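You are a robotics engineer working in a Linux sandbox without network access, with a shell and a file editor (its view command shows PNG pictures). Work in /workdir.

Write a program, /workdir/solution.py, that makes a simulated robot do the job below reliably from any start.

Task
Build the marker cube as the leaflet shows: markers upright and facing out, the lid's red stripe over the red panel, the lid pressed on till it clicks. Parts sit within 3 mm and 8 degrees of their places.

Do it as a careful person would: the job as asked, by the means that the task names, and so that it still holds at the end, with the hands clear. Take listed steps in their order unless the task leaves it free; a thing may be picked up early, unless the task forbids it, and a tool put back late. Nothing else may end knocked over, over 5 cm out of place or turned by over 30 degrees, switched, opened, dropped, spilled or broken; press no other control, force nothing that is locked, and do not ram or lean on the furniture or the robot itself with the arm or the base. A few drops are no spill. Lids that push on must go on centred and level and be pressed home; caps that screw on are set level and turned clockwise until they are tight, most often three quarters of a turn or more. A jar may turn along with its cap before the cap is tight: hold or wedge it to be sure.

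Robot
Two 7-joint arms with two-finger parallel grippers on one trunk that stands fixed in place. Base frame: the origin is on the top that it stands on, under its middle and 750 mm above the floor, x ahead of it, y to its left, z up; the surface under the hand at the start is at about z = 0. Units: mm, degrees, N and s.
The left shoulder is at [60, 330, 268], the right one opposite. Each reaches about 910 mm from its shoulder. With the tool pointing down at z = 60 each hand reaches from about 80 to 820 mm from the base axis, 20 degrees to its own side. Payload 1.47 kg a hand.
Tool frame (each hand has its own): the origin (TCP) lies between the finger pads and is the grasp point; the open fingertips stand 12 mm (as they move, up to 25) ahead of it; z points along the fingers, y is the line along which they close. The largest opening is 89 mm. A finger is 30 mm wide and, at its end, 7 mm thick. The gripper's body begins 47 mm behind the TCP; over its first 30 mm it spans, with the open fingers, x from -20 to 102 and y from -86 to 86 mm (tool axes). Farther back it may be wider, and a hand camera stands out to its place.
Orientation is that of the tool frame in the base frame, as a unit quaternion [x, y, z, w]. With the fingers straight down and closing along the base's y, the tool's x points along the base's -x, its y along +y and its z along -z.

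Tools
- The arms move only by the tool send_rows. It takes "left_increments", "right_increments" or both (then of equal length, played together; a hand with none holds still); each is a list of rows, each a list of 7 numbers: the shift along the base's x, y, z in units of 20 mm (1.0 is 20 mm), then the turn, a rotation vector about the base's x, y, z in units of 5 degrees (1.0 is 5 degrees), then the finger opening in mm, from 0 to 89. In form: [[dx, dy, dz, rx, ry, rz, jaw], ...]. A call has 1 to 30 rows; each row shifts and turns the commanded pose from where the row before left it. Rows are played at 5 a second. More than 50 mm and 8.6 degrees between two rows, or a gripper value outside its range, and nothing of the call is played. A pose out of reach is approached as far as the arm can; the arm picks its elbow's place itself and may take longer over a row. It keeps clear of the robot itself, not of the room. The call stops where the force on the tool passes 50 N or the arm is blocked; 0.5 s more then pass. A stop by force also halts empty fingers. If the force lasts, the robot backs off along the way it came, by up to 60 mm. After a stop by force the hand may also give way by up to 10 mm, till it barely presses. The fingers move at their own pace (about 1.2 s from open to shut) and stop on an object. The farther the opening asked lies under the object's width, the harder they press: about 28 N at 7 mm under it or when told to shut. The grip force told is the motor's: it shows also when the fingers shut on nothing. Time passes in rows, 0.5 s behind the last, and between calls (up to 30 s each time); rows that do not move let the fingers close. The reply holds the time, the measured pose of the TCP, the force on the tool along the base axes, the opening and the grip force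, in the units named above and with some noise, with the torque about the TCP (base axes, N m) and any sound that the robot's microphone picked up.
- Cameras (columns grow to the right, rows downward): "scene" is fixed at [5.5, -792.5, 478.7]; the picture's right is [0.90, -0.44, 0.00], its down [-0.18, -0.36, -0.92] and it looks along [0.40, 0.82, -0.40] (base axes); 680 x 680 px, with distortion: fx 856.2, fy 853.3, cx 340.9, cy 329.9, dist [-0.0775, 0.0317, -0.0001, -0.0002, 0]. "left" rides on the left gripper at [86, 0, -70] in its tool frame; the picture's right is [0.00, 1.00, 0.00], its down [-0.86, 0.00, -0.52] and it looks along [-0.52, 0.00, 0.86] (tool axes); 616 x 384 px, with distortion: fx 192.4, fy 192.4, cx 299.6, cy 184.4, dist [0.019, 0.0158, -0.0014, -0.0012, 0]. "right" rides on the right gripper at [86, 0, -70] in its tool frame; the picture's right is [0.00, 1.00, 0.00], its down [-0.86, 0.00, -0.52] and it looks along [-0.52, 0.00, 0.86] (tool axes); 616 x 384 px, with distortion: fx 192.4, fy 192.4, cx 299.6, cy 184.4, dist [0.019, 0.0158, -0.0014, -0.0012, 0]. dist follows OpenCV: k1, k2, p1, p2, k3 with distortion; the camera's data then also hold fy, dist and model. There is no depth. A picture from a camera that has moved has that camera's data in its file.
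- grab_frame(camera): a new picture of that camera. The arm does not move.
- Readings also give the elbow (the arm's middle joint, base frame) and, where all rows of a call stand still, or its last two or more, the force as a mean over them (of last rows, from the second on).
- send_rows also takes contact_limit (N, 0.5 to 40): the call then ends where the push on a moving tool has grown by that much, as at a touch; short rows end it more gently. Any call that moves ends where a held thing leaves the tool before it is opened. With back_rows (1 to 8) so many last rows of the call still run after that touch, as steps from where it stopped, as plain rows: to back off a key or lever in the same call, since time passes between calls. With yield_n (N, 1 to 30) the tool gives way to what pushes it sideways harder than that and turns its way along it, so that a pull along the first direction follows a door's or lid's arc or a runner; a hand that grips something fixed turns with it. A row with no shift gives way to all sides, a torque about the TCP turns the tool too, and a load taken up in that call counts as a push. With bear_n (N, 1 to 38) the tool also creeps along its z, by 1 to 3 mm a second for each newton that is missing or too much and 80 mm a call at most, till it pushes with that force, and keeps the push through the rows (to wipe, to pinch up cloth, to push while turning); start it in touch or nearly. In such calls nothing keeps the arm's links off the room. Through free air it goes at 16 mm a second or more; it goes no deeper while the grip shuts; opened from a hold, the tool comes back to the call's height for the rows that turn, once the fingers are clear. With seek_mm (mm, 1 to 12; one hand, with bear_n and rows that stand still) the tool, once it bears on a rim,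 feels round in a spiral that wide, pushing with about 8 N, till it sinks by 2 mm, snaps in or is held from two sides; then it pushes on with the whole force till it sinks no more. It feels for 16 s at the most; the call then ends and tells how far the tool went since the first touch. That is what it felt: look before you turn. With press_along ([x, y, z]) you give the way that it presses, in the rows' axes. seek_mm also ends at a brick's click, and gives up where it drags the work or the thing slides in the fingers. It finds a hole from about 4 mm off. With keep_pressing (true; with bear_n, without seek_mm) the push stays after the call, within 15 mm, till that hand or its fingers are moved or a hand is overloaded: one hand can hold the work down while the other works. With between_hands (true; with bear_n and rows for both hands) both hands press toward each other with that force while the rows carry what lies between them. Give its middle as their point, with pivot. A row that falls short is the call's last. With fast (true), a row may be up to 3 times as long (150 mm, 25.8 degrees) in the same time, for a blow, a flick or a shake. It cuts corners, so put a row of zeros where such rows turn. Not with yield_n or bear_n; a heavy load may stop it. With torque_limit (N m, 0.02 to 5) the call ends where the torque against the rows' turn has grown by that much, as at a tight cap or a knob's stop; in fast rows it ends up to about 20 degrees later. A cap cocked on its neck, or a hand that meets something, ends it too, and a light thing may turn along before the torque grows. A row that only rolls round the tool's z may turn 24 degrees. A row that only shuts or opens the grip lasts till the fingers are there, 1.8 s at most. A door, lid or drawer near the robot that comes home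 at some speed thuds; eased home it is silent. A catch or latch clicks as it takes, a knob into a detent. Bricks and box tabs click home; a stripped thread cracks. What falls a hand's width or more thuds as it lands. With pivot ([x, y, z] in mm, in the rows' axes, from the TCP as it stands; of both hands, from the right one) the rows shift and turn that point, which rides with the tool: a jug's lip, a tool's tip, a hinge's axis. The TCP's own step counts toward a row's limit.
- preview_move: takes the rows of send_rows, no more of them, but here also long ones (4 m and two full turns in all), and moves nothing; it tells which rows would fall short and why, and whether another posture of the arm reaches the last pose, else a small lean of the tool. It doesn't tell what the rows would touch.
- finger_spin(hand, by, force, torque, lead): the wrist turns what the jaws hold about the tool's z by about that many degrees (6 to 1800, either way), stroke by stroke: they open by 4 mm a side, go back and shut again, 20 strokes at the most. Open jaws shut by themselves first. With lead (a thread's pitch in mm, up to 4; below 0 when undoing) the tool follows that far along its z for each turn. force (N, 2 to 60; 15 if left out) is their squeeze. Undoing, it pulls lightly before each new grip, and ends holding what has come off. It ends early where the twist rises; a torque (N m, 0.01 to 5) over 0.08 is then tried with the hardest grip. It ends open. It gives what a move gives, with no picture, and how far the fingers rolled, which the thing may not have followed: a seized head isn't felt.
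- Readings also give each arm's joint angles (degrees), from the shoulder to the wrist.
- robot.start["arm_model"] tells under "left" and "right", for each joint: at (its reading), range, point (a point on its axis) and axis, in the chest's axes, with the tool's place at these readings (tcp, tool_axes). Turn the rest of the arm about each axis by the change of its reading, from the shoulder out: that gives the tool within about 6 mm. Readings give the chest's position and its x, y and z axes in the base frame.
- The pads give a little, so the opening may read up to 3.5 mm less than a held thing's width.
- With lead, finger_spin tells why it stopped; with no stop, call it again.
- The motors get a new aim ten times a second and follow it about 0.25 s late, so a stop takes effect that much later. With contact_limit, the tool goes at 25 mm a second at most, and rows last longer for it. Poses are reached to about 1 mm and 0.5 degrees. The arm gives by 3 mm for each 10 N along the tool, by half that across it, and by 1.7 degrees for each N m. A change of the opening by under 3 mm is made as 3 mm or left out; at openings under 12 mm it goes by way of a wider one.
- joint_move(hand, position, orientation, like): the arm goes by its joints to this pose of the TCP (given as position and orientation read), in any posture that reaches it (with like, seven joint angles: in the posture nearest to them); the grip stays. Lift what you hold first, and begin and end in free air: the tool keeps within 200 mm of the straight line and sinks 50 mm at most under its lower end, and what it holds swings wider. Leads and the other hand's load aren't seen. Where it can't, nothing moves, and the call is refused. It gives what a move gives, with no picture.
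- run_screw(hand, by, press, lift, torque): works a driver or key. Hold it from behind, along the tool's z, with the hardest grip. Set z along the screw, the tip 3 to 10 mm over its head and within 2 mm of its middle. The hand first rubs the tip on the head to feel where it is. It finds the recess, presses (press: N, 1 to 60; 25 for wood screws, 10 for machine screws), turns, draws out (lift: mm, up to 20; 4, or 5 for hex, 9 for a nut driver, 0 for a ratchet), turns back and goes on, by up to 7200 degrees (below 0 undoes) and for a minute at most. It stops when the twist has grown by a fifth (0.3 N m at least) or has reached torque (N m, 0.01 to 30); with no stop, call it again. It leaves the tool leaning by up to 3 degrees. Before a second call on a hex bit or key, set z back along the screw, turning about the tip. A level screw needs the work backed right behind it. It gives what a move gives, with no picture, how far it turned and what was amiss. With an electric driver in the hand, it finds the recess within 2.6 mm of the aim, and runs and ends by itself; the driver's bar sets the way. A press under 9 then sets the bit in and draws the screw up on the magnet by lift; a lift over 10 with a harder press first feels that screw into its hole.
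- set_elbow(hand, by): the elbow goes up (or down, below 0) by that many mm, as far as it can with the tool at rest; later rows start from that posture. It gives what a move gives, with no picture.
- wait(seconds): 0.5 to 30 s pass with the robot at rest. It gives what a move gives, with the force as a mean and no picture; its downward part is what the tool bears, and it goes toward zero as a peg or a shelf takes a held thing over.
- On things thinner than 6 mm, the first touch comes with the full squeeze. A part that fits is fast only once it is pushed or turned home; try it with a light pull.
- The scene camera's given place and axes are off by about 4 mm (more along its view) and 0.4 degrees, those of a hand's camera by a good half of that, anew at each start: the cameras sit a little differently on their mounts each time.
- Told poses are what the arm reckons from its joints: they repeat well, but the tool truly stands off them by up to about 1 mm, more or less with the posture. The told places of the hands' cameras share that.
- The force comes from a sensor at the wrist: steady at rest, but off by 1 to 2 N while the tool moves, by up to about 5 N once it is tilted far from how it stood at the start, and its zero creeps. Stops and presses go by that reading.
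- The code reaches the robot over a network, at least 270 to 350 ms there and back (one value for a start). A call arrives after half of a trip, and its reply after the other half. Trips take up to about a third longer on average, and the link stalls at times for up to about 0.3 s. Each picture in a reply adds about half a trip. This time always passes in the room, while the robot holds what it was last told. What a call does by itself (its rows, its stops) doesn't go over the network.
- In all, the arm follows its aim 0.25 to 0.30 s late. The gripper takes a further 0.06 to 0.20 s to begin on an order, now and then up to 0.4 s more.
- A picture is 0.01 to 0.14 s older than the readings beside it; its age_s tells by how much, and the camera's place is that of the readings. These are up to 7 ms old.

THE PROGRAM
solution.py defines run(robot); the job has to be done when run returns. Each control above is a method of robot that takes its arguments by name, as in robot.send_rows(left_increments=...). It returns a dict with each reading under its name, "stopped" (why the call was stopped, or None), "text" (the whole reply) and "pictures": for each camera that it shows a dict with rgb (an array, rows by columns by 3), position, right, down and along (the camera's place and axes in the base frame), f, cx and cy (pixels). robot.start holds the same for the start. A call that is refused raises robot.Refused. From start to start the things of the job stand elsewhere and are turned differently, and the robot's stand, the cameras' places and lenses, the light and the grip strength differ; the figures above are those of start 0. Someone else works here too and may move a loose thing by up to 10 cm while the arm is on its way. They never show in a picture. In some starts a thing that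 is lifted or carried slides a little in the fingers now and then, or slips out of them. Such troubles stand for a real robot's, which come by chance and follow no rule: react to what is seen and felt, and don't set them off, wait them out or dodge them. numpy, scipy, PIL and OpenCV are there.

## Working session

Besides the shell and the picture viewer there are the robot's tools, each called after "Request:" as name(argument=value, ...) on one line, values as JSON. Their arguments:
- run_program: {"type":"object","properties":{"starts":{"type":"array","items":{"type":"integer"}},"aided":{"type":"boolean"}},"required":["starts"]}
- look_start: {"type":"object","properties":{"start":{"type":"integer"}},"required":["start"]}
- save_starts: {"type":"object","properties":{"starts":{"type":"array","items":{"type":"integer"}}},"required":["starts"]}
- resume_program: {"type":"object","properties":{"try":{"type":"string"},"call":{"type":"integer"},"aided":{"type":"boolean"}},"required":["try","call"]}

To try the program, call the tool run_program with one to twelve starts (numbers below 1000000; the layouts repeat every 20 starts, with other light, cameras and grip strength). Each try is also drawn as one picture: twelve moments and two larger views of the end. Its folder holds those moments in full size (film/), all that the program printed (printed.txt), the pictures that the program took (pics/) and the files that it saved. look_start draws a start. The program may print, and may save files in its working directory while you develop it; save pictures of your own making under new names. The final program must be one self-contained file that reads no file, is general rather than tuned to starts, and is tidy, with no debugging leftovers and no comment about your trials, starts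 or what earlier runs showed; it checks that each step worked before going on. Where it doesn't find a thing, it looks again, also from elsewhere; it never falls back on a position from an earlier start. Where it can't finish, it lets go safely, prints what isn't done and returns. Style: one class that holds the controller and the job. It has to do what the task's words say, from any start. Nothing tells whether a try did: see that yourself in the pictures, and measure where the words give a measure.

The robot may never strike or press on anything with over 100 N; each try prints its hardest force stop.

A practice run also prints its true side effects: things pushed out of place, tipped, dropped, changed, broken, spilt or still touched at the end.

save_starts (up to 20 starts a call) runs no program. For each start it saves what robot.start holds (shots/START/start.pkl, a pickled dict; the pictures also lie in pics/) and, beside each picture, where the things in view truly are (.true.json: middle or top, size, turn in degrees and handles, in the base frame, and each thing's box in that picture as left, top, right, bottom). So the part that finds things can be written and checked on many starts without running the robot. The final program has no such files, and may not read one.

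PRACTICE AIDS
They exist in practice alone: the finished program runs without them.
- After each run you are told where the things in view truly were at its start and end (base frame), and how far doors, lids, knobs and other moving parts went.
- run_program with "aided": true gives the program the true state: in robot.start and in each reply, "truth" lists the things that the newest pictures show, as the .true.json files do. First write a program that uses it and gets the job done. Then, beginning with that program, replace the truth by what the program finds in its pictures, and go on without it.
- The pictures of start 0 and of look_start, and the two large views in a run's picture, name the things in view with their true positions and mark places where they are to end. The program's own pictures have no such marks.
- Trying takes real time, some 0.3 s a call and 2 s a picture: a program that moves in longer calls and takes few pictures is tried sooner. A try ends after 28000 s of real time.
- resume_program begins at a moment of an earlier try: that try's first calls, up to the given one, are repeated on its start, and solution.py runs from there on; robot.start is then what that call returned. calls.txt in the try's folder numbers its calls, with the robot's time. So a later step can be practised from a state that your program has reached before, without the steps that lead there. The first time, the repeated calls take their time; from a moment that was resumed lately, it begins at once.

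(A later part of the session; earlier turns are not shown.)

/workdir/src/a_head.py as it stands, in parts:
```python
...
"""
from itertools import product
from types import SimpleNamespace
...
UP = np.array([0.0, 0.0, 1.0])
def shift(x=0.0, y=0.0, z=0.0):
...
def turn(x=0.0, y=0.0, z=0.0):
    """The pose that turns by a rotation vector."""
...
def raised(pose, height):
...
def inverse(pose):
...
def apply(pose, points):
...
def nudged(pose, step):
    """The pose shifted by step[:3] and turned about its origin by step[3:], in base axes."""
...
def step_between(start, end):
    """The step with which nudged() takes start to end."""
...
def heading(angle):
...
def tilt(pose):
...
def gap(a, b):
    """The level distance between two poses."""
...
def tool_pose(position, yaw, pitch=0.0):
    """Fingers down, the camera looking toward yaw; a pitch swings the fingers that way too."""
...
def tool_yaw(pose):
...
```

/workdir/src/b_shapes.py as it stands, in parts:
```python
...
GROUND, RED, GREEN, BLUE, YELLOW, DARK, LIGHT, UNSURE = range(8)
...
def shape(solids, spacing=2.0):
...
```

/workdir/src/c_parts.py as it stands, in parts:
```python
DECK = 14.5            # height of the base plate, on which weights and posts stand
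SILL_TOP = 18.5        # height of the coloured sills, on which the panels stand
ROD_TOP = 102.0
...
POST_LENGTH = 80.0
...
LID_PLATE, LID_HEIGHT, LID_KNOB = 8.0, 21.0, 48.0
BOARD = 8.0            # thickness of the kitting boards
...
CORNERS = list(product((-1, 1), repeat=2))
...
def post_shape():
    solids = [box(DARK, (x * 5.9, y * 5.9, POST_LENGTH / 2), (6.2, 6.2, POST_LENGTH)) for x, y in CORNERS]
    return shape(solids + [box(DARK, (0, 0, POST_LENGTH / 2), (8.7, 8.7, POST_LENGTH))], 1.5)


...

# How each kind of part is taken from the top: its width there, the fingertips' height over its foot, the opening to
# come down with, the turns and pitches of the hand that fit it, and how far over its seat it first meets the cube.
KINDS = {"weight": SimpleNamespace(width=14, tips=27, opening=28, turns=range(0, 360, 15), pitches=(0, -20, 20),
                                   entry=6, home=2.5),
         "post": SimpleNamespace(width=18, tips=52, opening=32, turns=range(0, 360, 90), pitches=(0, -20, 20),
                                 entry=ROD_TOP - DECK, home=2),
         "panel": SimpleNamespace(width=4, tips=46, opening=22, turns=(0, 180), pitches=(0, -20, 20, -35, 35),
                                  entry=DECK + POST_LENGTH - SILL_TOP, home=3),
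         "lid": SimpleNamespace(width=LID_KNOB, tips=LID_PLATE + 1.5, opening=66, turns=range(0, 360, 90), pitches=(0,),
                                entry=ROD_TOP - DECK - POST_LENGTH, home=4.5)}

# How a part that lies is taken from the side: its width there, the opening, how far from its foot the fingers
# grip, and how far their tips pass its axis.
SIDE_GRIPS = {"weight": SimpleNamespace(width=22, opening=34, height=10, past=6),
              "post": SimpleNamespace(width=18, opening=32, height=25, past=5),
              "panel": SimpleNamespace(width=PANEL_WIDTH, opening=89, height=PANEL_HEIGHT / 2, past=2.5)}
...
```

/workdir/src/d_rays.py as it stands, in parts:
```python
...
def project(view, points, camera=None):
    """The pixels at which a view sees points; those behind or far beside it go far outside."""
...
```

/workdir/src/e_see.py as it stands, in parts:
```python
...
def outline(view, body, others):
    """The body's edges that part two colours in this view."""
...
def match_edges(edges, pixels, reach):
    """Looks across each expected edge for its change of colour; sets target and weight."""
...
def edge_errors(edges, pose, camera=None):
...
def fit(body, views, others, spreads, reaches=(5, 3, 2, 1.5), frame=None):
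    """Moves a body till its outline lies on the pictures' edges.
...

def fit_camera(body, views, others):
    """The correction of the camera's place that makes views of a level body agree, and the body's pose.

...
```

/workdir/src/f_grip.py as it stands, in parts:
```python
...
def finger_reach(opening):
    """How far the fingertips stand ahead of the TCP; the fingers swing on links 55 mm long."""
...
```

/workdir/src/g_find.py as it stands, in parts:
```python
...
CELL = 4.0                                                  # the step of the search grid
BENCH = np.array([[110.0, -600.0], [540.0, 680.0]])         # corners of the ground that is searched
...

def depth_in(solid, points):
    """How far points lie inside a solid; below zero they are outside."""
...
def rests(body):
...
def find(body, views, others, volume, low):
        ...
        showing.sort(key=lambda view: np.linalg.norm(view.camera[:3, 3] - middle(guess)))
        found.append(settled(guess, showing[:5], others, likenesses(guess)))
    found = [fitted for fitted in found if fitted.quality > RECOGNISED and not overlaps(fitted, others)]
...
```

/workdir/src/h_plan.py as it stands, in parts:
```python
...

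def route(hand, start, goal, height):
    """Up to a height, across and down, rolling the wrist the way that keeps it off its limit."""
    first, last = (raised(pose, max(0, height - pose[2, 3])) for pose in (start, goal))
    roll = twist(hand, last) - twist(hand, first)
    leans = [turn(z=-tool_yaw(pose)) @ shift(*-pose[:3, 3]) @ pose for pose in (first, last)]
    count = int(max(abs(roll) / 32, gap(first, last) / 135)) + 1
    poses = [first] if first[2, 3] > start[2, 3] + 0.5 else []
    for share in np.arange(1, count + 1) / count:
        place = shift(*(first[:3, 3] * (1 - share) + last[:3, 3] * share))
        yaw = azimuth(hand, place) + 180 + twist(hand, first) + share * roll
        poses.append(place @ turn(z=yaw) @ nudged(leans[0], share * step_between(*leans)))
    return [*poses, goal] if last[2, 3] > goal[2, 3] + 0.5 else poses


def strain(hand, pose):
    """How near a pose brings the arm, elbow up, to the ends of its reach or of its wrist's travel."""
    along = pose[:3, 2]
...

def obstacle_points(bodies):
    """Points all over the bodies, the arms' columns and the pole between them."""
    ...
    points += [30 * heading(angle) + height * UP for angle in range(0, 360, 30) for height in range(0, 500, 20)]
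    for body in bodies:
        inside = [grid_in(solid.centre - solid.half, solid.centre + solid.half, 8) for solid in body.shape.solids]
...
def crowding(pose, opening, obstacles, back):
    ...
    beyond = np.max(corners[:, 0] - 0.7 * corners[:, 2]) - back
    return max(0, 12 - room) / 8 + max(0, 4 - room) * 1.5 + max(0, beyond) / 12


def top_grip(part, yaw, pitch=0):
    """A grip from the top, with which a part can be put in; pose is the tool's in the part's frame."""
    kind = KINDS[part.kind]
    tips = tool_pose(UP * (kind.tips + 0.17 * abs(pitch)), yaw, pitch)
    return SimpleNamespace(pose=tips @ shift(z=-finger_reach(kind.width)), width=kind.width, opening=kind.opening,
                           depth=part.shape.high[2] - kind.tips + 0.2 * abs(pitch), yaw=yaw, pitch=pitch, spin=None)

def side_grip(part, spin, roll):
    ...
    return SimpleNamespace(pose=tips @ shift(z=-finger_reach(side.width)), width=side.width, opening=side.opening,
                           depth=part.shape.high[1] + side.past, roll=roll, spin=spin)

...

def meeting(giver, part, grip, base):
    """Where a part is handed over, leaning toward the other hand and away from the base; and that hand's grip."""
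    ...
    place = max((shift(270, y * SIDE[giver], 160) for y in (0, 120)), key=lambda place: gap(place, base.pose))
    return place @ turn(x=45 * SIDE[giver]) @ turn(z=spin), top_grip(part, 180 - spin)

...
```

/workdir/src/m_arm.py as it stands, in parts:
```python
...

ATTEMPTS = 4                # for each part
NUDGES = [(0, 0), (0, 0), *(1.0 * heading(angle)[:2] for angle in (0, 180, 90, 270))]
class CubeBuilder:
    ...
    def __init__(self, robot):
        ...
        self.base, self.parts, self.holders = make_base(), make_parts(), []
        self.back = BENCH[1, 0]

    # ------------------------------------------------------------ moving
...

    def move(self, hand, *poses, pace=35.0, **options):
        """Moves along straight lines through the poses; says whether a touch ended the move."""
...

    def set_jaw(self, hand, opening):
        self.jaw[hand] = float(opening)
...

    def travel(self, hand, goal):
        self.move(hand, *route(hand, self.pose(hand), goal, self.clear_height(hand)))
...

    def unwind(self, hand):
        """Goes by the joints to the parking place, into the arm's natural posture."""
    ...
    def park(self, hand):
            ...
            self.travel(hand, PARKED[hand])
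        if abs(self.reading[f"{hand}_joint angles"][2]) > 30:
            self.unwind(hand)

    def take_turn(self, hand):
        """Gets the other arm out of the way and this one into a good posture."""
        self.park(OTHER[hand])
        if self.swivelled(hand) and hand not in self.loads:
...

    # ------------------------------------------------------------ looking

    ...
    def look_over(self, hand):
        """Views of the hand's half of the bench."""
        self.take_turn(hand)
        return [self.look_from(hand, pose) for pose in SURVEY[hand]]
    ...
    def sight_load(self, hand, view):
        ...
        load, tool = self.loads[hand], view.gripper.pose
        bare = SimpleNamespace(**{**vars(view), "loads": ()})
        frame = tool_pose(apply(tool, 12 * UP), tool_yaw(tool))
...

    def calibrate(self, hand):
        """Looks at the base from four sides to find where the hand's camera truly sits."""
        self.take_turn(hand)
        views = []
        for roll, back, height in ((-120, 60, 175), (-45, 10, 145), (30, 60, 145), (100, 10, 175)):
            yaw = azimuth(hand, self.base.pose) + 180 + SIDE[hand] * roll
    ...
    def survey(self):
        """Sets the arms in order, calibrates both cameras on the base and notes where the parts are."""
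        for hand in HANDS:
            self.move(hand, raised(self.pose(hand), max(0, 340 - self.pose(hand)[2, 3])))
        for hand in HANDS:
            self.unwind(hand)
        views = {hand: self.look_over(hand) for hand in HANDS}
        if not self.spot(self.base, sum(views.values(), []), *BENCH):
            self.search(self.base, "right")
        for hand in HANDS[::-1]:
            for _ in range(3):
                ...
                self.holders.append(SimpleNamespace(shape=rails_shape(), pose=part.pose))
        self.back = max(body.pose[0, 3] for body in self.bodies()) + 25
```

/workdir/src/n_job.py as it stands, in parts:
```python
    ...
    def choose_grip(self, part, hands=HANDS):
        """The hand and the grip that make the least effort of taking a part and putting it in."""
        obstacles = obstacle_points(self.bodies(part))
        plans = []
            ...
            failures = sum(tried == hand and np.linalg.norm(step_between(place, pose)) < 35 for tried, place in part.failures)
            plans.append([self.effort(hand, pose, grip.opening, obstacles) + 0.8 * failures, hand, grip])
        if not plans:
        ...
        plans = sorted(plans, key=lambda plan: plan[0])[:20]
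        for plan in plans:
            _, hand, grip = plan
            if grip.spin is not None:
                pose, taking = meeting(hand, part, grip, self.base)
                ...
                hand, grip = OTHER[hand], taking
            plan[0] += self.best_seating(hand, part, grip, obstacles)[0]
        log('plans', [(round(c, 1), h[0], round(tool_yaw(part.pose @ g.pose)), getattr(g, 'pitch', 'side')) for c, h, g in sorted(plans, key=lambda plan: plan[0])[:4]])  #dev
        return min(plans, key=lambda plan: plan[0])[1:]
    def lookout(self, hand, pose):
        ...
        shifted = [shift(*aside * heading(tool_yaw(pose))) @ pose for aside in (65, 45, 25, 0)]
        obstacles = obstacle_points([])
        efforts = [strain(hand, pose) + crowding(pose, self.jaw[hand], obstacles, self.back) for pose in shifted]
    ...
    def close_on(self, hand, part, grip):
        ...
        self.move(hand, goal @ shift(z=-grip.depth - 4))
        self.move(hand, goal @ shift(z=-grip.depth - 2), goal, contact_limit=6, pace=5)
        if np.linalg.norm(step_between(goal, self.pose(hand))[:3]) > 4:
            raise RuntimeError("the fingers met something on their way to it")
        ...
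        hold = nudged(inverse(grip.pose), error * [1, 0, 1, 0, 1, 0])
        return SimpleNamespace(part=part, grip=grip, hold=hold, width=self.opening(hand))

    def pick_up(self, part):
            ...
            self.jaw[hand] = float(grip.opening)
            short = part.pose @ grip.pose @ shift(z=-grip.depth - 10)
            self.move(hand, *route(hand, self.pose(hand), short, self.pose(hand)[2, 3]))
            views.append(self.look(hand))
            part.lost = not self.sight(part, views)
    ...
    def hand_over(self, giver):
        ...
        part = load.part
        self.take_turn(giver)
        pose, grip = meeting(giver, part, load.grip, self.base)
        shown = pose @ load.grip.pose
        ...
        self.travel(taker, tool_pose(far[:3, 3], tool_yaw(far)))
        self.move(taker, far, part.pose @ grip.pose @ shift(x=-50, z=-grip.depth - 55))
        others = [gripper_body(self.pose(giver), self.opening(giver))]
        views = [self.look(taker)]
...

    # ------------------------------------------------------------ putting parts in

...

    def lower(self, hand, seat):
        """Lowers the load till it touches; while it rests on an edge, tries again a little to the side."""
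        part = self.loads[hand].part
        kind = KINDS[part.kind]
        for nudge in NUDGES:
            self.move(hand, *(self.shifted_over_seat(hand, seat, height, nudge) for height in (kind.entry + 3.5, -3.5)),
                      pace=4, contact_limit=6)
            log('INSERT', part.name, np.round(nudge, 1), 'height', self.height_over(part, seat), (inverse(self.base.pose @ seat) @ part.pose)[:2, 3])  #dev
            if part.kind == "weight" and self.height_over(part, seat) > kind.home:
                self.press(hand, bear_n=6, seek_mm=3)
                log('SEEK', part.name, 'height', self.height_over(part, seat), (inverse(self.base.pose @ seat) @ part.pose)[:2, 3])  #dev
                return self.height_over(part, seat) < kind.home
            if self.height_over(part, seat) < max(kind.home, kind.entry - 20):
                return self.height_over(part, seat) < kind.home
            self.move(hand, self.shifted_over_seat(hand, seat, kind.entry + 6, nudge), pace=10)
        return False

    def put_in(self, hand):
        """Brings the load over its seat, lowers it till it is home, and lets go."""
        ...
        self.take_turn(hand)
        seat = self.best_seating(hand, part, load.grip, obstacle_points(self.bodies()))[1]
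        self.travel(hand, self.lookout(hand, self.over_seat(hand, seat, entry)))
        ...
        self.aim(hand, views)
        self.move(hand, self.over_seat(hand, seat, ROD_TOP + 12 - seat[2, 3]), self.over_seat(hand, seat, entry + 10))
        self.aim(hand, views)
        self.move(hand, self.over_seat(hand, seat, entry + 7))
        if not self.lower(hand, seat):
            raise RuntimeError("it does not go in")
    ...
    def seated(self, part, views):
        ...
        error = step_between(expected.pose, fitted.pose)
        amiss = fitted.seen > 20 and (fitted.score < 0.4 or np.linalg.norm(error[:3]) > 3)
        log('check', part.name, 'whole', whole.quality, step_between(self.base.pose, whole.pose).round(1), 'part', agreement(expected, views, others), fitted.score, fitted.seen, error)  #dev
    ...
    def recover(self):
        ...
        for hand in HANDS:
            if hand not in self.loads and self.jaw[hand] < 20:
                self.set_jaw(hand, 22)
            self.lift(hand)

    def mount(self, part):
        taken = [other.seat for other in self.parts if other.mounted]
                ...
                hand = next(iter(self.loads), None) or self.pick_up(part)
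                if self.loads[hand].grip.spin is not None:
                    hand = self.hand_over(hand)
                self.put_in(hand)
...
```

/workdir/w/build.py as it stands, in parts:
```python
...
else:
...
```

```bash
cd /workdir && python - <<'EOF'
def edit(p,*pairs):
    s=open(p).read()
    for a,b in pairs:
        if isinstance(a,tuple):
            i=s.index(a[0]); j=s.index(a[1],i) if a[1] else len(s); s=s[:i]+b+s[j:]
        else:
            assert a in s,(p,a); s=s.replace(a,b)
    open(p,'w').write(s)
open('w/ed.py','w').write('''def edit(p,*pairs):
    p='/workdir/src/'+p; s=open(p).read()
    for a,b in pairs:
        if isinstance(a,tuple):
            i=s.index(a[0]); j=s.index(a[1],i) if a[1] else len(s); s=s[:i]+b+s[j:]
        else:
            assert a in s,(p,a); s=s.replace(a,b)
    open(p,'w').write(s)
''')
edit('src/a_head.py',("from itertools import product","from contextlib import suppress\nfrom itertools import product"))
edit('src/c_parts.py',("(x * 5.9, y * 5.9, POST_LENGTH / 2), (6.2, 6.2, POST_LENGTH)","(x * 5.75, y * 5.75, POST_LENGTH / 2), (5.9, 5.9, POST_LENGTH)"),
 ("home=2),","home=25),"),("home=3)","home=25)"),("opening=34, height=10","opening=34, height=12"))
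edit('src/e_see.py',("def fit_camera(",'''def height_evidence(body, view, others):
    """How well the picture shows those edges of a body that would shift if it were higher or lower."""
    edges = outline(view, body, others)
    if not len(edges.local):
        return 0.0
    points = apply(body.pose, edges.local)
    pixels = project(view, points)
    telling = np.sum((project(view, points - UP) - pixels) * edges.normals, axis=1) ** 2
    match_edges(edges, pixels, 1)
    return np.sum(telling * edges.weight / (1 + edge_errors(edges, body.pose) ** 2)) / (telling.sum() + 0.3)


def fit_camera('''))
edit('src/g_find.py',("showing[:5]",'showing[:1 if body.kind == "base" else 5]'))
edit('src/h_plan.py',
 (('def route(','def strain('),'''def route(hand, start, goal, height):
    """Short legs that lead up to a height, across and down, rolling the wrist the way that keeps it off its limit."""
    first, last = (raised(pose, max(0, height - pose[2, 3])) for pose in (start, goal))
    roll = twist(hand, last) - twist(hand, first)
    leans = [turn(z=-tool_yaw(pose)) @ shift(*-pose[:3, 3]) @ pose for pose in (first, last)]
    count = int(max(abs(roll) / 32, gap(first, last) / 135)) + 1
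    poses = []
    for share in np.arange(1, count + 1) / count:
        place = shift(*(first[:3, 3] * (1 - share) + last[:3, 3] * share))
        yaw = azimuth(hand, place) + 180 + twist(hand, first) + share * roll
        poses.append(place @ turn(z=yaw) @ nudged(leans[0], share * step_between(*leans)))
    return ([[first]] * int(first[2, 3] > start[2, 3] + 3) + [poses[index:index + 2] for index in range(0, count, 2)]
            + [[goal]] * int(last[2, 3] > goal[2, 3]))


'''),
 (('def obstacle_points(','    for body in bodies:'),'''def obstacle_points(hand, bodies):
    """Points all over the bodies, the arms' columns, the other arm's shoulder and the pole between them."""
    columns = [(SHOULDERS[hand], 62, 0), (SHOULDERS[OTHER[hand]], 62, 0), (SHOULDERS[OTHER[hand]], 108, 180), (UP, 30, 0)]
    points = [place * [1, 1, 0] + radius * heading(angle) + height * UP for place, radius, foot in columns
              for angle in range(0, 360, 10) for height in range(foot, 360, 20)]
'''),
 ("def top_grip(part, yaw, pitch=0):","def top_grip(part, yaw, pitch=0, higher=0):"),
 ("UP * (kind.tips + 0.17 * abs(pitch))","UP * (kind.tips + higher + 0.17 * abs(pitch))"),
 ("yaw=yaw, pitch=pitch, spin=None)","spare=4, pitch=pitch, spin=None)"),
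 ("depth=part.shape.high[1] + side.past, roll=roll, spin=spin)","depth=part.shape.high[1] + side.past, spare=side.past, spin=spin)"),
 ("top_grip(part, 180 - spin)","top_grip(part, 180 - spin, higher=2)"))
edit('src/m_arm.py',
 (('    def move(self','    def set_jaw('),'''    def glide(self, hand, poses, pace=35.0, **options):
        """Moves along straight lines through the poses; says whether a touch ended the move."""
        rows, last = [], self.pose(hand)
        self.goal = poses[-1]  #dev
        for pose in poses:
            step = step_between(last, pose)
            count = int(max(np.linalg.norm(step[:3]) / pace, np.linalg.norm(step[3:]) / 8.2)) + 1
            rows += [[*(step[:3] / count / 20).tolist(), *(step[3:] / count / 5).tolist(), self.jaw[hand]]] * count
            last = pose
        return any(self.play(hand, rows[first:first + 30], **options) for first in range(0, len(rows), 30))

    def feel(self, hand, *poses):
        """Moves slowly through the poses till something is touched; says whether it was."""
        return self.glide(hand, poses, 5.0, contact_limit=6)

    def move(self, hand, *poses, pace=35.0):
        """Moves through the poses, and back again if the last one can't be reached."""
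        start = self.pose(hand)
        for remaining in (poses, poses[-1:]):
            self.glide(hand, remaining, pace)
            if abs(step_between(poses[-1], self.pose(hand))).max() < 5:
                return
            self.raise_elbow(hand)
        self.glide(hand, [start], pace)
        raise RuntimeError(f"the {hand} arm fell short")

    def raise_elbow(self, hand):
        """Brings back an elbow that has wandered to the side."""
        if abs(self.reading[f"{hand}_joint angles"][2]) > 30:
            self.reading = self.robot.set_elbow(hand=hand, by=200)
            log_move(self, hand, 'elbow')  #dev

'''),
 (('    def travel(self','    def unwind('),'''    def travel(self, hand, goal, height=None):
        for leg in route(hand, self.pose(hand), goal, height or self.clear_height(hand)):
            self.move(hand, *leg)
            if self.pose(hand)[2, 3] > CLEAR_HEIGHT:
                self.raise_elbow(hand)

'''),
 (('        if abs(self.reading[f"{hand}_joint angles"][2]) > 30:\n            self.unwind(hand)','    # ------------------------------------------------------------ looking'),'''        if abs(self.reading[f"{hand}_joint angles"][2]) > 60:
            self.unwind(hand)

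'''),
 ("self.take_turn(hand)","self.park(OTHER[hand])"),
 (('        bare = SimpleNamespace(**{**vars(view)','    def calibrate('),'''        bare, others = SimpleNamespace(**{**vars(view), "loads": ()}), self.bodies()
        slides = np.arange(-3, 19)
        guesses = [at(load.part, raised(tool @ load.hold, -slide)) for slide in slides]
        evidence = np.array([height_evidence(guess, bare, others) for guess in guesses])
        best = np.argmax(np.maximum(evidence, 0.45) - 0.005 * abs(slides))
        frame = tool_pose(apply(tool, 12 * UP), tool_yaw(tool))
        fitted = fit(guesses[best], [bare], others, [0.15, 0.5, 0.5, 0.3, 0.15, 0.3], (2, 1.5), frame)
        log('load', step_between(inverse(load.grip.pose), inverse(tool) @ fitted.pose), 'slide', slides[best], evidence[best], evidence[3], fitted.score, fitted.seen)  #dev
        view.loads = [fitted if fitted.score > 0.7 and fitted.seen > 15 else guesses[best]]
        load.hold = inverse(tool) @ view.loads[0].pose

'''),
 ("from four sides","from several sides and heights"),
 ("((-120, 60, 175), (-45, 10, 145), (30, 60, 145), (100, 10, 175))","((-120, 20, 300), (-90, 60, 145), (-30, 10, 145), (30, 60, 145), (90, 10, 145), (100, 40, 300))"),
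)
edit('src/n_job.py',
 ("self.take_turn(hand)","self.park(OTHER[hand])"),("        self.take_turn(giver)\n",""),
 ("obstacles = obstacle_points(self.bodies(part))","obstacles = {hand: obstacle_points(hand, self.bodies(part)) for hand in HANDS}"),
 ("grip.opening, obstacles) + 0.8","grip.opening, obstacles[hand]) + 0.8"),
 ("self.best_seating(hand, part, grip, obstacles)[0]","self.best_seating(hand, part, grip, obstacles[hand])[0]"),
 ("obstacle_points([])","obstacle_points(hand, [])"),("obstacle_points(self.bodies())","obstacle_points(hand, self.bodies())"),
 ('''        self.move(hand, goal @ shift(z=-grip.depth - 2), goal, contact_limit=6, pace=5)
        if np.linalg.norm(step_between(goal, self.pose(hand))[:3]) > 4:''','''        self.feel(hand, goal @ shift(z=-grip.depth - 2), goal)
        if (inverse(self.pose(hand)) @ goal)[2, 3] > grip.spare:'''),
 ('''            short = part.pose @ grip.pose @ shift(z=-grip.depth - 10)
            self.move(hand, *route(hand, self.pose(hand), short, self.pose(hand)[2, 3]))
''','''            self.travel(hand, part.pose @ grip.pose @ shift(z=-grip.depth - 10), self.pose(hand)[2, 3])
'''),
 ('''        self.move(taker, far, part.pose @ grip.pose @ shift(x=-50, z=-grip.depth - 55))
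''','''        self.move(taker, far)
        self.move(taker, part.pose @ grip.pose @ shift(x=-50, z=-grip.depth - 55))
'''),
 (('    def lower(self','    def put_in('),'''    def lower(self, hand, seat):
        """Lowers the load till it touches; while it rests on an edge, tries again a little to the side."""
        part = self.loads[hand].part
        kind = KINDS[part.kind]
        for nudge in NUDGES:
            self.feel(hand, *(self.shifted_over_seat(hand, seat, height, nudge) for height in (kind.entry + 3.5, -3.5)))
            height = self.height_over(part, seat)
            log('INSERT', part.name, np.round(nudge, 1), 'height', height, (inverse(self.base.pose @ seat) @ part.pose)[:2, 3])  #dev
            if part.kind == "weight" and height > kind.home:
                self.press(hand, bear_n=6, seek_mm=3)
                log('SEEK', part.name, 'height', self.height_over(part, seat), (inverse(self.base.pose @ seat) @ part.pose)[:2, 3])  #dev
                break
            if height < kind.home or abs(height - kind.entry) > 8:
                break
            self.move(hand, self.shifted_over_seat(hand, seat, max(height, kind.entry) + 6, nudge), pace=10)
        return self.height_over(part, seat) < kind.home

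'''),
 ('''        self.move(hand, self.over_seat(hand, seat, ROD_TOP + 12 - seat[2, 3]), self.over_seat(hand, seat, entry + 10))
        self.aim(hand, views)
        self.move(hand, self.over_seat(hand, seat, entry + 7))
''','''        self.move(hand, self.over_seat(hand, seat, ROD_TOP + 18 - seat[2, 3]))
        if part.kind == "weight":
            self.move(hand, self.over_seat(hand, seat, entry + 18))
        self.aim(hand, views)
        self.feel(hand, self.over_seat(hand, seat, entry + 14), self.over_seat(hand, seat, entry + 7))
'''),
 ("fitted.seen > 20 and (fitted.score < 0.4 or np.linalg.norm(error[:3]) > 3)","fitted.seen > 20 and (fitted.score < 0.4 or np.linalg.norm(error[:2]) > 2.5 or error[2] > 3.5)"),
 ('''            if hand not in self.loads and self.jaw[hand] < 20:
                self.set_jaw(hand, 22)
            self.lift(hand)
''','''            with suppress(RuntimeError):
                if hand not in self.loads and self.jaw[hand] < 20:
                    self.set_jaw(hand, 22)
                self.lift(hand)

    def set_down(self, hand):
        """Puts the load down where the bench is most free."""
        load = self.loads[hand]
        places = [shift(x, y * SIDE[hand]) for x in (260, 320, 380) for y in range(0, 500, 50)]
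        place = max(places, key=lambda place: min(gap(place, body.pose) for body in self.bodies()))
        self.park(OTHER[hand])
        self.travel(hand, tool_pose((*place[:2, 3], self.clear_height(hand)), azimuth(hand, place) + 180))
        self.feel(hand, raised(self.pose(hand), -CLEAR_HEIGHT - 30))
        self.let_go(hand)
        self.lift(hand)
        return load.part
'''),
 ('''        for hand in HANDS:
            self.park(hand)


def run''','''        for hand in HANDS:
            with suppress(RuntimeError, self.robot.Refused):
                if hand in self.loads:
                    self.set_down(hand)
                self.park(hand)


def run'''),
)
EOF
grep -n "take_turn\|swivelled\|contact_limit\|\.yaw\|\.roll" src/*.py; python w/build.py full; cat w/p1.py; cd w; cat > c5.py <<'EOF'
from ov import *
import time
run=sys.argv[1]; H={'weight':20,'post':40,'panel':37,'lid':10.5}
for f in sorted(glob.glob(f'/workdir/runs/{run}*/v*.pkl')):
    n=int(f[-7:-4]); d=pickle.load(open(f,'rb'))
    if not d['loads']: continue
    v,loads,bodies=getv(run,n); l=loads[0]; k=l.name.split()[-1]; m=apply(l.pose,[0,0,H[k]])
    c=[t for t in d['truth'] or [] if k in t['name'] and 'centre' in t and np.linalg.norm(np.array(t['centre'])-m)<25]
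    t0=time.time(); sl=np.arange(-3,19); ev=np.array([height_evidence(at(l,raised(l.pose,-s)),v,bodies) for s in sl]); b=np.argmax(np.maximum(ev,.45)-.005*abs(sl))
    tr=m[2]-c[0]['centre'][2] if c else np.nan
    print('%d%s %.0f>%d(%.1f)'%(n,k[:2],tr,sl[b],ev.max()),end='; ')
print(time.time()-t0)
EOF
for s in 201 206 219; do python c5.py 015_start$s; done
```

```text
src/m_arm.py:59:        return self.glide(hand, poses, 5.0, contact_limit=6)
1419 lines
import sys; sys.path.insert(0,'/workdir/w')
exec(open('/workdir/solution.py').read())
from core import truth_bodies
log=lambda *a: out.append(a)
for lay in map(int,sys.argv[1:]):
    s=CubeBuilder(SimpleNamespace(start={})); B=truth_bodies(lay); s.base.pose=[b for b in B if b.name=='cube base'][0].pose
    for p in s.parts:
        for b in B:
            if b.name.replace(' marker','').replace('cube ','')==p.name: p.pose=b.pose; B.remove(b); break
    s.back=max(b.pose[0,3] for b in s.bodies())+25; o='L%d '%lay
    for p in s.parts:
        out=[]
        taken=[q.seat for q in s.parts if q.mounted]; p.seat=next(x for x in seats(p) if not any(np.allclose(x,t) for t in taken))
        if p.pose is not None:
            h,g=s.choose_grip(p); c=out[0][1][0]
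            o+=' |%s %.1f%s%d%s'%(p.name[:2],c[0],c[1],c[2],'p%s'%c[3] if c[3] else '')
        p.mounted=True; s.base.shape=shape(s.base.shape.solids+placed(p.shape.solids,p.seat))
    print(o)
19we -0>-1(0.9); 20we -1>0(0.7); 24we -0>-1(1.0); 25we -0>1(0.8); 29we -1>-1(0.9); 30we -1>-1(0.7); 34po -0>-1(0.8); 35po -0>0(0.9); 39po -1>0(0.8); 40po 0>0(0.9); 44po 0>0(0.7); 45po 0>0(1.0); 52po -0>-1(0.8); 53po -0>0(0.9); 57pa 1>0(0.8); 58pa -0>0(0.9); 62pa 0>0(0.8); 63pa -0>0(0.9); 67pa -0>0(0.8); 68pa -0>0(0.9); 72pa -0>0(0.7); 73pa -0>0(0.9); 77li 1>0(0.8); 78li 0>0(0.9); 0.4788491725921631
19we -1>-1(0.9); 20we -1>0(0.7); 24we -0>-1(0.9); 25we 0>-1(0.8); 29we -0>-1(0.7); 30we 1>1(0.8); 34po -0>0(0.7); 35po -0>0(1.0); 42po -0>-1(0.7); 43po 0>0(0.8); 50po -1>0(0.9); 51po -1>0(0.9); 58po -0>0(0.7); 59po -0>0(0.9); 66pa -0>0(0.8); 67pa 0>0(0.9); 71pa 0>-2(0.5); 72pa 2>0(0.1); 76pa -0>7(0.6); 77pa 0>0(0.7); 81pa -1>0(0.4); 82pa 0>0(0.1); 86li 1>0(0.8); 87li 0>0(0.9); 0.4631972312927246
19we 0>0(0.8); 20we -1>-1(0.8); 29we -1>-1(0.9); 30we -1>0(0.6); 34we -1>-2(0.8); 35we 1>1(0.6); 39po -0>0(0.6); 40po -1>0(0.9); 44po -0>0(0.6); 45po -0>0(0.8); 49po 0>0(1.0); 50po 0>0(0.9); 51po -0>0(1.0); 52po -0>0(0.9); 59po 0>0(1.0); 60po -0>0(0.9); 64pa 0>6(0.6); 65pa 3>3(0.7); 66pa 3>4(0.6); 67pa 3>3(0.8); 68pa 3>3(0.7); 69pa -0>0(0.8); 73pa -1>6(0.8); 74pa 2>2(0.7); 79pa 11>12(0.7); 80pa 11>12(0.8); 81pa 11>12(0.7); 82pa 11>12(0.8); 83pa 11>11(0.7); 84pa 11>12(0.8); 0.23077607154846191
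```

```bash
cd /workdir/w && python - <<'EOF'
from ed import edit
edit('m_arm.py',("np.arange(-3, 19)","np.arange(-7, 19)"),("evidence[3]","evidence[7]"))
edit('n_job.py',("(kind.entry + 3.5, -3.5)","(kind.entry + 3.5, -8)"),("abs(height - kind.entry) > 8","abs(height - kind.entry) > 12"),("        return load.part\n",""),("        load = self.loads[hand]\n        places","        places"))
EOF
cd ..; python w/build.py full; cd w; (python p1.py 0 3 4 5 6 7 9 & python p1.py 12 13 14 15 16 18 19; wait) | sed 's/np.float64//g'
```

```text
1417 lines
```

```bash
cd /workdir/w; sed -i 's/^    print(o)/    _print(o)/' p1.py; (python p1.py 0 3 4 5 6 7 9 & python p1.py 12 13 14 15 16 18 19; wait) | sed 's/np.float64//g'
```

```text
L0  |br 0.9l-200 |br 3.4l-98pside |st 2.8l75p20 |co 1.0l82 |co 0.9l82 |co 0.8l82 |co 0.7l82 |ye 2.2r-270 |gr 1.5r-90 |bl 4.5r-90p20 |re 1.5r-90 |li 1.1r-181
L3  |br 0.6l-239 |br 3.7l-86pside |st 3.0l-228p20 |co 0.8l-270 |co 0.9l-270 |co 0.8l-270 |co 0.8l-180 |ye 1.8r-90 |gr 3.2r-270 |bl 1.5l-270 |re 1.1r-90 |li 0.7l63
L4  |br 1.2l-176 |br 1.1l-155 |st 4.1r-182pside |co 1.0l-270 |co 0.9l-270 |co 1.0l-270 |co 0.8l-270 |ye 1.4r-90 |gr 1.9r-90 |bl 2.3r-270 |re 1.7r-270 |li 1.0r-50
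L5  |br 0.9l67 |br 0.9l-204 |st 3.1l88p20 |co 1.0l-270 |co 0.9l-270 |co 1.0l-270 |co 1.0l-270 |ye 1.7r-88 |gr 2.0r-268 |bl 2.3r-268 |re 1.1r-88 |li 1.4l-174
L6  |br 2.4r-52 |br 0.8l-198 |st 3.5l-192p20 |co 1.0l87 |co 0.9l87 |co 0.8l87 |co 0.8l87 |ye 2.1l-270 |gr 1.5r-90 |bl 4.0l-270 |re 2.3r-270 |li 1.2l50
L7  |br 0.8l-195 |br 1.2r-57 |st 2.6r-196 |co 0.8l81 |co 0.8l81 |co 0.8l81 |co 0.8l81 |ye 1.8r-90 |gr 2.0r-90 |bl 9.0r-90p20 |re 1.2r-90 |li 1.0r-134
L9  |br 1.2l-183 |br 3.3l-92pside |st 3.2l0pside |co 0.9l-270 |co 1.0l-270 |co 0.9l-270 |co 0.9r-90 |ye 1.7r-270 |gr 2.0r-270 |bl 1.0r-90 |re 1.4r-90 |li 1.0r-229
L12  |br 0.9l-216 |br 0.9l-205 |st 21.0r-181pside |co 1.0l88 |co 1.0l88 |co 0.9l88 |co 0.9l88 |ye 2.0r-90 |gr 2.1r-270 |bl 2.0r-90 |re 1.3r-90 |li 1.1r-85
L13  |br 0.9l-178 |br 0.7l-255 |st 3.5r-88pside |co 1.0l-270 |co 0.8l-270 |co 0.9l-270 |co 0.8l-270 |ye 1.5r-90 |gr 1.9r-90 |bl 2.4r-270 |re 1.8r-270 |li 1.1r-94
L14  |br 1.0l-176 |br 1.1l-198 |st 30.3r-2pside |co 1.1l-268 |co 1.0l-268 |co 0.9l-268 |co 0.9l-268 |ye 2.0r-270 |gr 1.5r-90 |bl 2.1r-90 |re 1.5r-270 |li 1.0r-177
L15  |br 0.7l-216 |br 0.8l-195 |st 2.7l-213p20 |co 1.0l-270 |co 0.9l-270 |co 1.0l-270 |co 0.8l-270 |ye 1.4r-90 |gr 1.8r-90 |bl 2.4r-270 |re 1.7r-270 |li 1.1r-82
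L16  |br 0.7l-205 |br 1.2l-177 |st 1.7r-183 |co 1.0l-270 |co 0.9l-270 |co 0.9l-270 |co 0.8l-270 |ye 1.7r-90 |gr 1.7r-90 |bl 2.3r-90 |re 1.6r-270 |li 1.2r-136
L18  |br 0.7l-256 |br 3.1l88pside |st 1.1l-239 |co 1.0l-270 |co 0.9l-270 |co 0.9l-270 |co 0.8l-270 |ye 1.4r-90 |gr 1.9r-90 |bl 2.3r-270 |re 1.7r-270 |li 1.3r-37
L19  |br 1.0l-179 |br 1.6l-226 |st 1.0r-91 |co 1.0l-270 |co 0.9l-270 |co 0.8l-270 |co 0.8l-270 |ye 2.1r-270 |gr 1.5r-90 |bl 4.7r-270p20 |re 1.3r-270 |li 0.7r-64
```

```bash
cd /workdir/w && python - <<'EOF'
from ed import edit
edit('g_find.py',("def depth_in(",'''def bare_spots(volume, low):
    """Places within easy reach where the volume shows plain table all round."""
    bare = cv2.blur(volume[LIGHT, 0], (19, 19)) > 0.5
    bare &= cv2.dilate(cv2.blur(volume[DARK, 0], (3, 3)), np.ones((19, 19))) < 0.2
    spots = low + 7 * CELL * np.argwhere(bare[::7, ::7])
    return [shift(x, y) for x, y in spots if 160 < x < 400 and abs(y) < 520]


def depth_in('''))
edit('h_plan.py',
 ("    return max(0, 12 - room)","    room = min(room, corners[2 * len(CORNERS):, 2].min() - BOARD)\n    return max(0, 12 - room)"),
 (('def top_grip(','def meeting('),'''def top_grip(part, yaw, pitch=0, higher=0):
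    """A grip from the top, with which a part can be put in unless it is steep; pose is the tool's in the part's frame."""
    kind = KINDS[part.kind]
    tips = tool_pose(UP * (kind.tips + higher + 0.17 * abs(pitch)), yaw, pitch)
    return SimpleNamespace(pose=tips @ shift(z=-finger_reach(kind.width)), width=kind.width, opening=kind.opening,
                           depth=part.shape.high[2] - kind.tips + 0.2 * abs(pitch), spare=4, spin=None,
                           pitch=pitch,  #dev
                           steep=abs(pitch) > kind.pitch)


def side_grip(part, spin, roll=0, pitch=0):
    """A grip from the side, which leaves the top free for the other hand unless it is steep."""
    side = SIDE_GRIPS[part.kind]
    place = (0, 0.17 * abs(pitch) - side.past, side.height + 0.2 * pitch)
    tips = turn(z=spin) @ tool_pose(place, -90, 90 + pitch) @ turn(z=roll)
    return SimpleNamespace(pose=tips @ shift(z=-finger_reach(side.width)), width=side.width, opening=side.opening,
                           depth=part.shape.high[1] + side.past + 0.2 * abs(pitch), spare=side.past, spin=spin,
                           pitch='s%d' % pitch,  #dev
                           steep=pitch != 0)


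def grips(part):
    """The grips with which the fingers point roughly down on a part as it rests."""
    kind = KINDS[part.kind]
    if tilt(part.pose) < 45:
        found = [top_grip(part, yaw, pitch) for yaw in kind.turns for pitch in (0, -20, 20, -35, 35, -50, 50)]
        return [grip for grip in found if not (grip.steep and part.kind == "panel")]
    if tilt(part.pose) > 135 or part.kind == "lid":
        return []
    spin = min(kind.turns, key=lambda spin: (part.pose @ side_grip(part, spin).pose)[2, 2])
    pitches = (0,) if part.kind == "panel" else (0, -20, 20, -35, 35)
    return [side_grip(part, spin, roll, pitch) for roll in (0, 180) for pitch in pitches]


'''))
edit('c_parts.py',(("# How each kind of part is taken from the top","# How a part that lies"),'''# How each kind of part is taken from the top: its width there, the fingertips' height over its foot, the opening to
# come down with, the turns of the hand that fit it and the greatest pitch with which it can be put in; how far over
# its seat it first meets the cube, and below which height it has gone in.
KINDS = {"weight": SimpleNamespace(width=14, tips=27, opening=28, turns=range(0, 360, 15), pitch=20,
                                   entry=6, home=2.5),
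         "post": SimpleNamespace(width=18, tips=52, opening=32, turns=range(0, 360, 90), pitch=20,
                                 entry=ROD_TOP - DECK, home=25),
         "panel": SimpleNamespace(width=4, tips=46, opening=22, turns=(0, 180), pitch=35,
                                  entry=DECK + POST_LENGTH - SILL_TOP, home=25),
         "lid": SimpleNamespace(width=LID_KNOB, tips=LID_PLATE + 1.5, opening=66, turns=range(0, 360, 90), pitch=0,
                                entry=ROD_TOP - DECK - POST_LENGTH, home=4.5)}

'''))
edit('m_arm.py',("        self.back = BENCH[1, 0]\n","        self.back, self.spots = BENCH[1, 0], []\n"),
 ("        self.back = max(","        self.spots = bare_spots(volume, BENCH[0])\n        log('spots', len(self.spots))  #dev\n        self.back = max("),("ATTEMPTS = 4 ","ATTEMPTS = 6 "))
edit('n_job.py',
 ('''            plans.append([self.effort(hand, pose, grip.opening, obstacles[hand]) + 0.8 * failures, hand, grip])''',
  '''            effort = self.effort(hand, pose, grip.opening, obstacles[hand])
            plans.append([effort + 0.8 * failures + 6 * grip.steep, hand, grip])'''),
 ('''        for plan in plans:
            _, hand, grip = plan
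''','''        for plan in (plan for plan in plans if not plan[2].steep):
            _, hand, grip = plan
'''),
 ("getattr(g, 'pitch', 'side')","g.pitch"),("(round(c, 1), h[0]","(round(float(c), 1), h[0]"),
 ("hold=hold, width=self.opening(hand))","hold=hold, width=self.opening(hand),\n                               rest=np.eye(4) if grip.spin is None else shift(*-middle(part)[:2]) @ part.pose)"),
 (('    def set_down(','    def mount('),''),
 ('    # ------------------------------------------------------------ putting parts in','''    def set_down(self, hand):
        """Puts the load down on bare table, where there is room and both arms reach it well."""
        load, bodies = self.loads[hand], self.bodies()
        obstacles = obstacle_points(hand, bodies)

        def awkwardness(spot):
            room = min(gap(spot, body.pose) - np.linalg.norm(body.shape.high[:2]) for body in bodies)
            return gap(spot, self.pose(hand)) / 10 + max(0, 110 - room) + max(0, 260 - gap(spot, shift(*SHOULDERS[hand])))

        spot = min(self.spots or [shift(200)], key=awkwardness)
        goals = [spot @ turn(z=yaw) @ load.rest @ inverse(load.hold) for yaw in range(0, 360, 20)]
        goal = min(goals, key=lambda goal: self.effort(hand, goal, load.grip.opening, obstacles))
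        self.park(OTHER[hand])
        self.travel(hand, raised(goal, 30))
        self.feel(hand, raised(goal, -15))
        self.let_go(hand)
        self.move(hand, self.pose(hand) @ shift(z=-load.grip.depth - 10), pace=10)
        self.lift(hand)

    # ------------------------------------------------------------ putting parts in'''),
 ('''                if self.loads[hand].grip.spin is not None:
''','''                if self.loads[hand].grip.steep:
                    self.set_down(hand)
                    continue
                if self.loads[hand].grip.spin is not None:
'''))
EOF
cd ..; python w/build.py full; cd w; (python p1.py 0 3 4 7 & python p1.py 12 13 14 9; wait) | sed 's/np.float64//g' | cut -c1-90; cat > /tmp/o2.py <<'EOF'
import sys; sys.path.insert(0,'/workdir/w')
from ov import *
for run in ('015_start203','015_start204','015_start208'):
    V=[getv(run,n)[0] for n in range(1,9)]
    vol=colour_volume(V,*BENCH); print(run,[tuple(int(x) for x in s[:2,3]) for s in bare_spots(vol,BENCH[0])])
EOF
python /tmp/o2.py
```

```text
1451 lines
L12  |br 0.9l-216 |br 0.9l-205 |st 7.3l-181ps-20 |co 1.0l88 |co 1.0l88 |co 0.9l88 |co 0.9l
L13  |br 0.9l-178 |br 0.7l-255 |st 3.5r-88ps0 |co 1.0l-270 |co 0.8l-270 |co 0.9l-270 |co 0
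L14  |br 1.0l-176 |br 1.1l-198 |st 7.2l-182ps20 |co 1.1l-268 |co 1.0l-268 |co 0.9l-268 |co
L9  |br 1.2l-183 |br 3.3l-92ps0 |st 3.2l0ps0 |co 0.9l-270 |co 1.0l-270 |co 0.9l-270 |co 0.
L0  |br 0.9l-200 |br 3.4l-98ps0 |st 2.8l75p20 |co 1.0l82 |co 0.9l82 |co 0.8l82 |co 0.7l82 
L3  |br 0.6l-239 |br 3.7l-86ps0 |st 3.0l-228p20 |co 0.8l-270 |co 0.9l-270 |co 0.8l-270 |co
L4  |br 1.2l-176 |br 1.1l-155 |st 4.1r-182ps0 |co 1.0l-270 |co 0.9l-270 |co 1.0l-270 |co 0
L7  |br 0.8l-195 |br 1.2r-57 |st 2.6r-196 |co 0.8l81 |co 0.8l81 |co 0.8l81 |co 0.8l81 |ye 
015_start203 [(166, -404), (166, -376), (166, -348), (166, -320), (166, -96), (166, 72), (166, 100), (166, 128), (166, 156), (166, 184), (166, 212), (166, 240), (166, 268), (166, 296), (166, 324), (194, -432), (194, -404), (194, -376), (194, -348), (194, -320), (194, 16), (194, 44), (194, 72), (194, 100), (194, 128), (194, 156), (194, 184), (194, 212), (194, 240), (194, 268), (194, 296), (222, -516), (222, -488), (222, -460), (222, -432), (222, -404), (222, -376), (222, -348), (222, -320), (222, -12), (222, 16), (222, 44), (222, 72), (222, 100), (222, 128), (222, 156), (222, 184), (222, 212), (222, 240), (222, 268), (222, 296), (250, -516), (250, -488), (250, -460), (250, -432), (250, -404), (250, -376), (250, -348), (250, -320), (250, -40), (250, -12), (250, 16), (250, 44), (250, 72), (250, 100), (250, 128), (250, 156), (250, 184), (250, 212), (250, 240), (250, 268), (250, 296), (278, -488), (278, -460), (278, -432), (278, -404), (278, -376), (278, -348), (278, -320), (278, 44), (278, 72), (278, 100), (278, 128), (278, 156), (278, 212), (278, 240), (278, 268), (278, 296), (306, -432), (306, -404), (306, -376), (306, -348), (306, -320), (306, 44), (306, 72), (306, 100), (306, 128), (306, 240), (306, 268), (334, -404), (334, -376), (334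, -348), (334, -320), (334, 44), (334, 72), (334, 100), (334, 128), (334, 240), (334, 268), (362, -320), (362, -40), (362, -12), (362, 16), (362, 44), (362, 72), (362, 100), (362, 128), (362, 212), (362, 240), (362, 268), (390, -96), (390, -40), (390, -12), (390, 16), (390, 44), (390, 72), (390, 100), (390, 128), (390, 156), (390, 184), (390, 212), (390, 240), (390, 268), (390, 296)]
015_start204 [(166, -488), (166, -460), (166, -432), (166, -404), (166, -376), (166, -348), (166, -320), (166, -292), (166, -264), (166, -236), (166, -208), (166, -180), (166, -152), (166, -124), (166, -96), (166, -68), (166, 72), (166, 100), (166, 128), (166, 156), (166, 296), (166, 324), (166, 352), (166, 380), (166, 408), (166, 436), (166, 464), (166, 492), (194, -488), (194, -460), (194, -432), (194, -404), (194, -376), (194, -348), (194, -320), (194, -292), (194, -264), (194, -236), (194, -208), (194, -180), (194, -152), (194, -124), (194, -96), (194, -68), (194, -40), (194, -12), (194, 16), (194, 44), (194, 72), (194, 100), (194, 128), (194, 156), (194, 296), (194, 324), (194, 352), (194, 380), (194, 408), (194, 436), (194, 464), (194, 492), (222, -488), (222, -460), (222, -432), (222, -404), (222, -68), (222, -40), (222, -12), (222, 16), (222, 44), (222, 72), (222, 100), (222, 128), (222, 156), (222, 296), (250, -516), (250, -488), (250, -460), (250, -432), (250, -404), (250, -68), (250, -40), (250, -12), (250, 16), (250, 44), (250, 72), (250, 100), (250, 128), (250, 156), (278, -516), (278, -488), (278, -460), (278, -432), (278, -404), (278, -68), (278, -40), (278, -12), (278, 16), (278, 44), (278, 72), (278, 100), (278, 128), (278, 156), (278, 184), (306, -516), (306, -488), (306, -460), (306, -432), (306, -404), (306, -68), (306, -40), (306, -12), (306, 16), (306, 44), (306, 72), (306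, 100), (306, 128), (306, 156), (306, 184), (334, -516), (334, -488), (334, -460), (334, -432), (334, -404), (334, -68), (334, -40), (334, -12), (334, 100), (334, 128), (334, 156), (334, 184), (334, 492), (362, -516), (362, -488), (362, -460), (362, -432), (362, -404), (362, -68), (362, -40), (362, 100), (362, 128), (362, 156), (390, -460), (390, -432), (390, -404), (390, -68), (390, -40), (390, -12), (390, 100), (390, 128), (390, 156)]
015_start208 [(166, -488), (166, -460), (166, -432), (166, -404), (166, -376), (166, -348), (166, -320), (166, -292), (166, -264), (166, -236), (166, -208), (166, -180), (166, -152), (166, -124), (166, -96), (166, -68), (166, 72), (166, 100), (166, 128), (166, 156), (166, 184), (166, 212), (166, 240), (166, 268), (166, 296), (166, 324), (166, 352), (166, 380), (166, 408), (166, 436), (166, 464), (166, 492), (194, -488), (194, -460), (194, -432), (194, -404), (194, -376), (194, -348), (194, -320), (194, -292), (194, -264), (194, -236), (194, -208), (194, -180), (194, -152), (194, -124), (194, -96), (194, -68), (194, -40), (194, -12), (194, 16), (194, 44), (194, 72), (194, 100), (194, 128), (194, 156), (194, 184), (194, 296), (194, 324), (194, 352), (194, 380), (194, 408), (194, 436), (194, 464), (194, 492), (222, -488), (222, -460), (222, -432), (222, -404), (222, -68), (222, -40), (222, -12), (222, 16), (222, 44), (222, 72), (222, 100), (222, 128), (222, 156), (222, 184), (222, 436), (222, 464), (222, 492), (250, -516), (250, -488), (250, -460), (250, -432), (250, -404), (250, -68), (250, -40), (250, -12), (250, 16), (250, 44), (250, 72), (250, 100), (250, 128), (250, 156), (250, 184), (250, 464), (250, 492), (278, -516), (278, -488), (278, -460), (278, -432), (278, -404), (278, -68), (278, -40), (278, -12), (278, 16), (278, 100), (278, 128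), (278, 156), (278, 184), (306, -516), (306, -488), (306, -460), (306, -432), (306, -404), (306, -68), (306, -40), (306, -12), (306, 16), (306, 128), (306, 156), (306, 184), (334, -516), (334, -488), (334, -460), (334, -432), (334, -404), (334, -68), (334, -40), (334, -12), (334, 156), (334, 184), (334, 212), (362, -516), (362, -488), (362, -460), (362, -432), (362, -404), (362, -96), (362, -68), (362, -40), (362, -12), (362, 128), (362, 156), (390, -460), (390, -432), (390, -404), (390, -124), (390, -96), (390, -68), (390, -40), (390, -12), (390, 128), (390, 156)]
```

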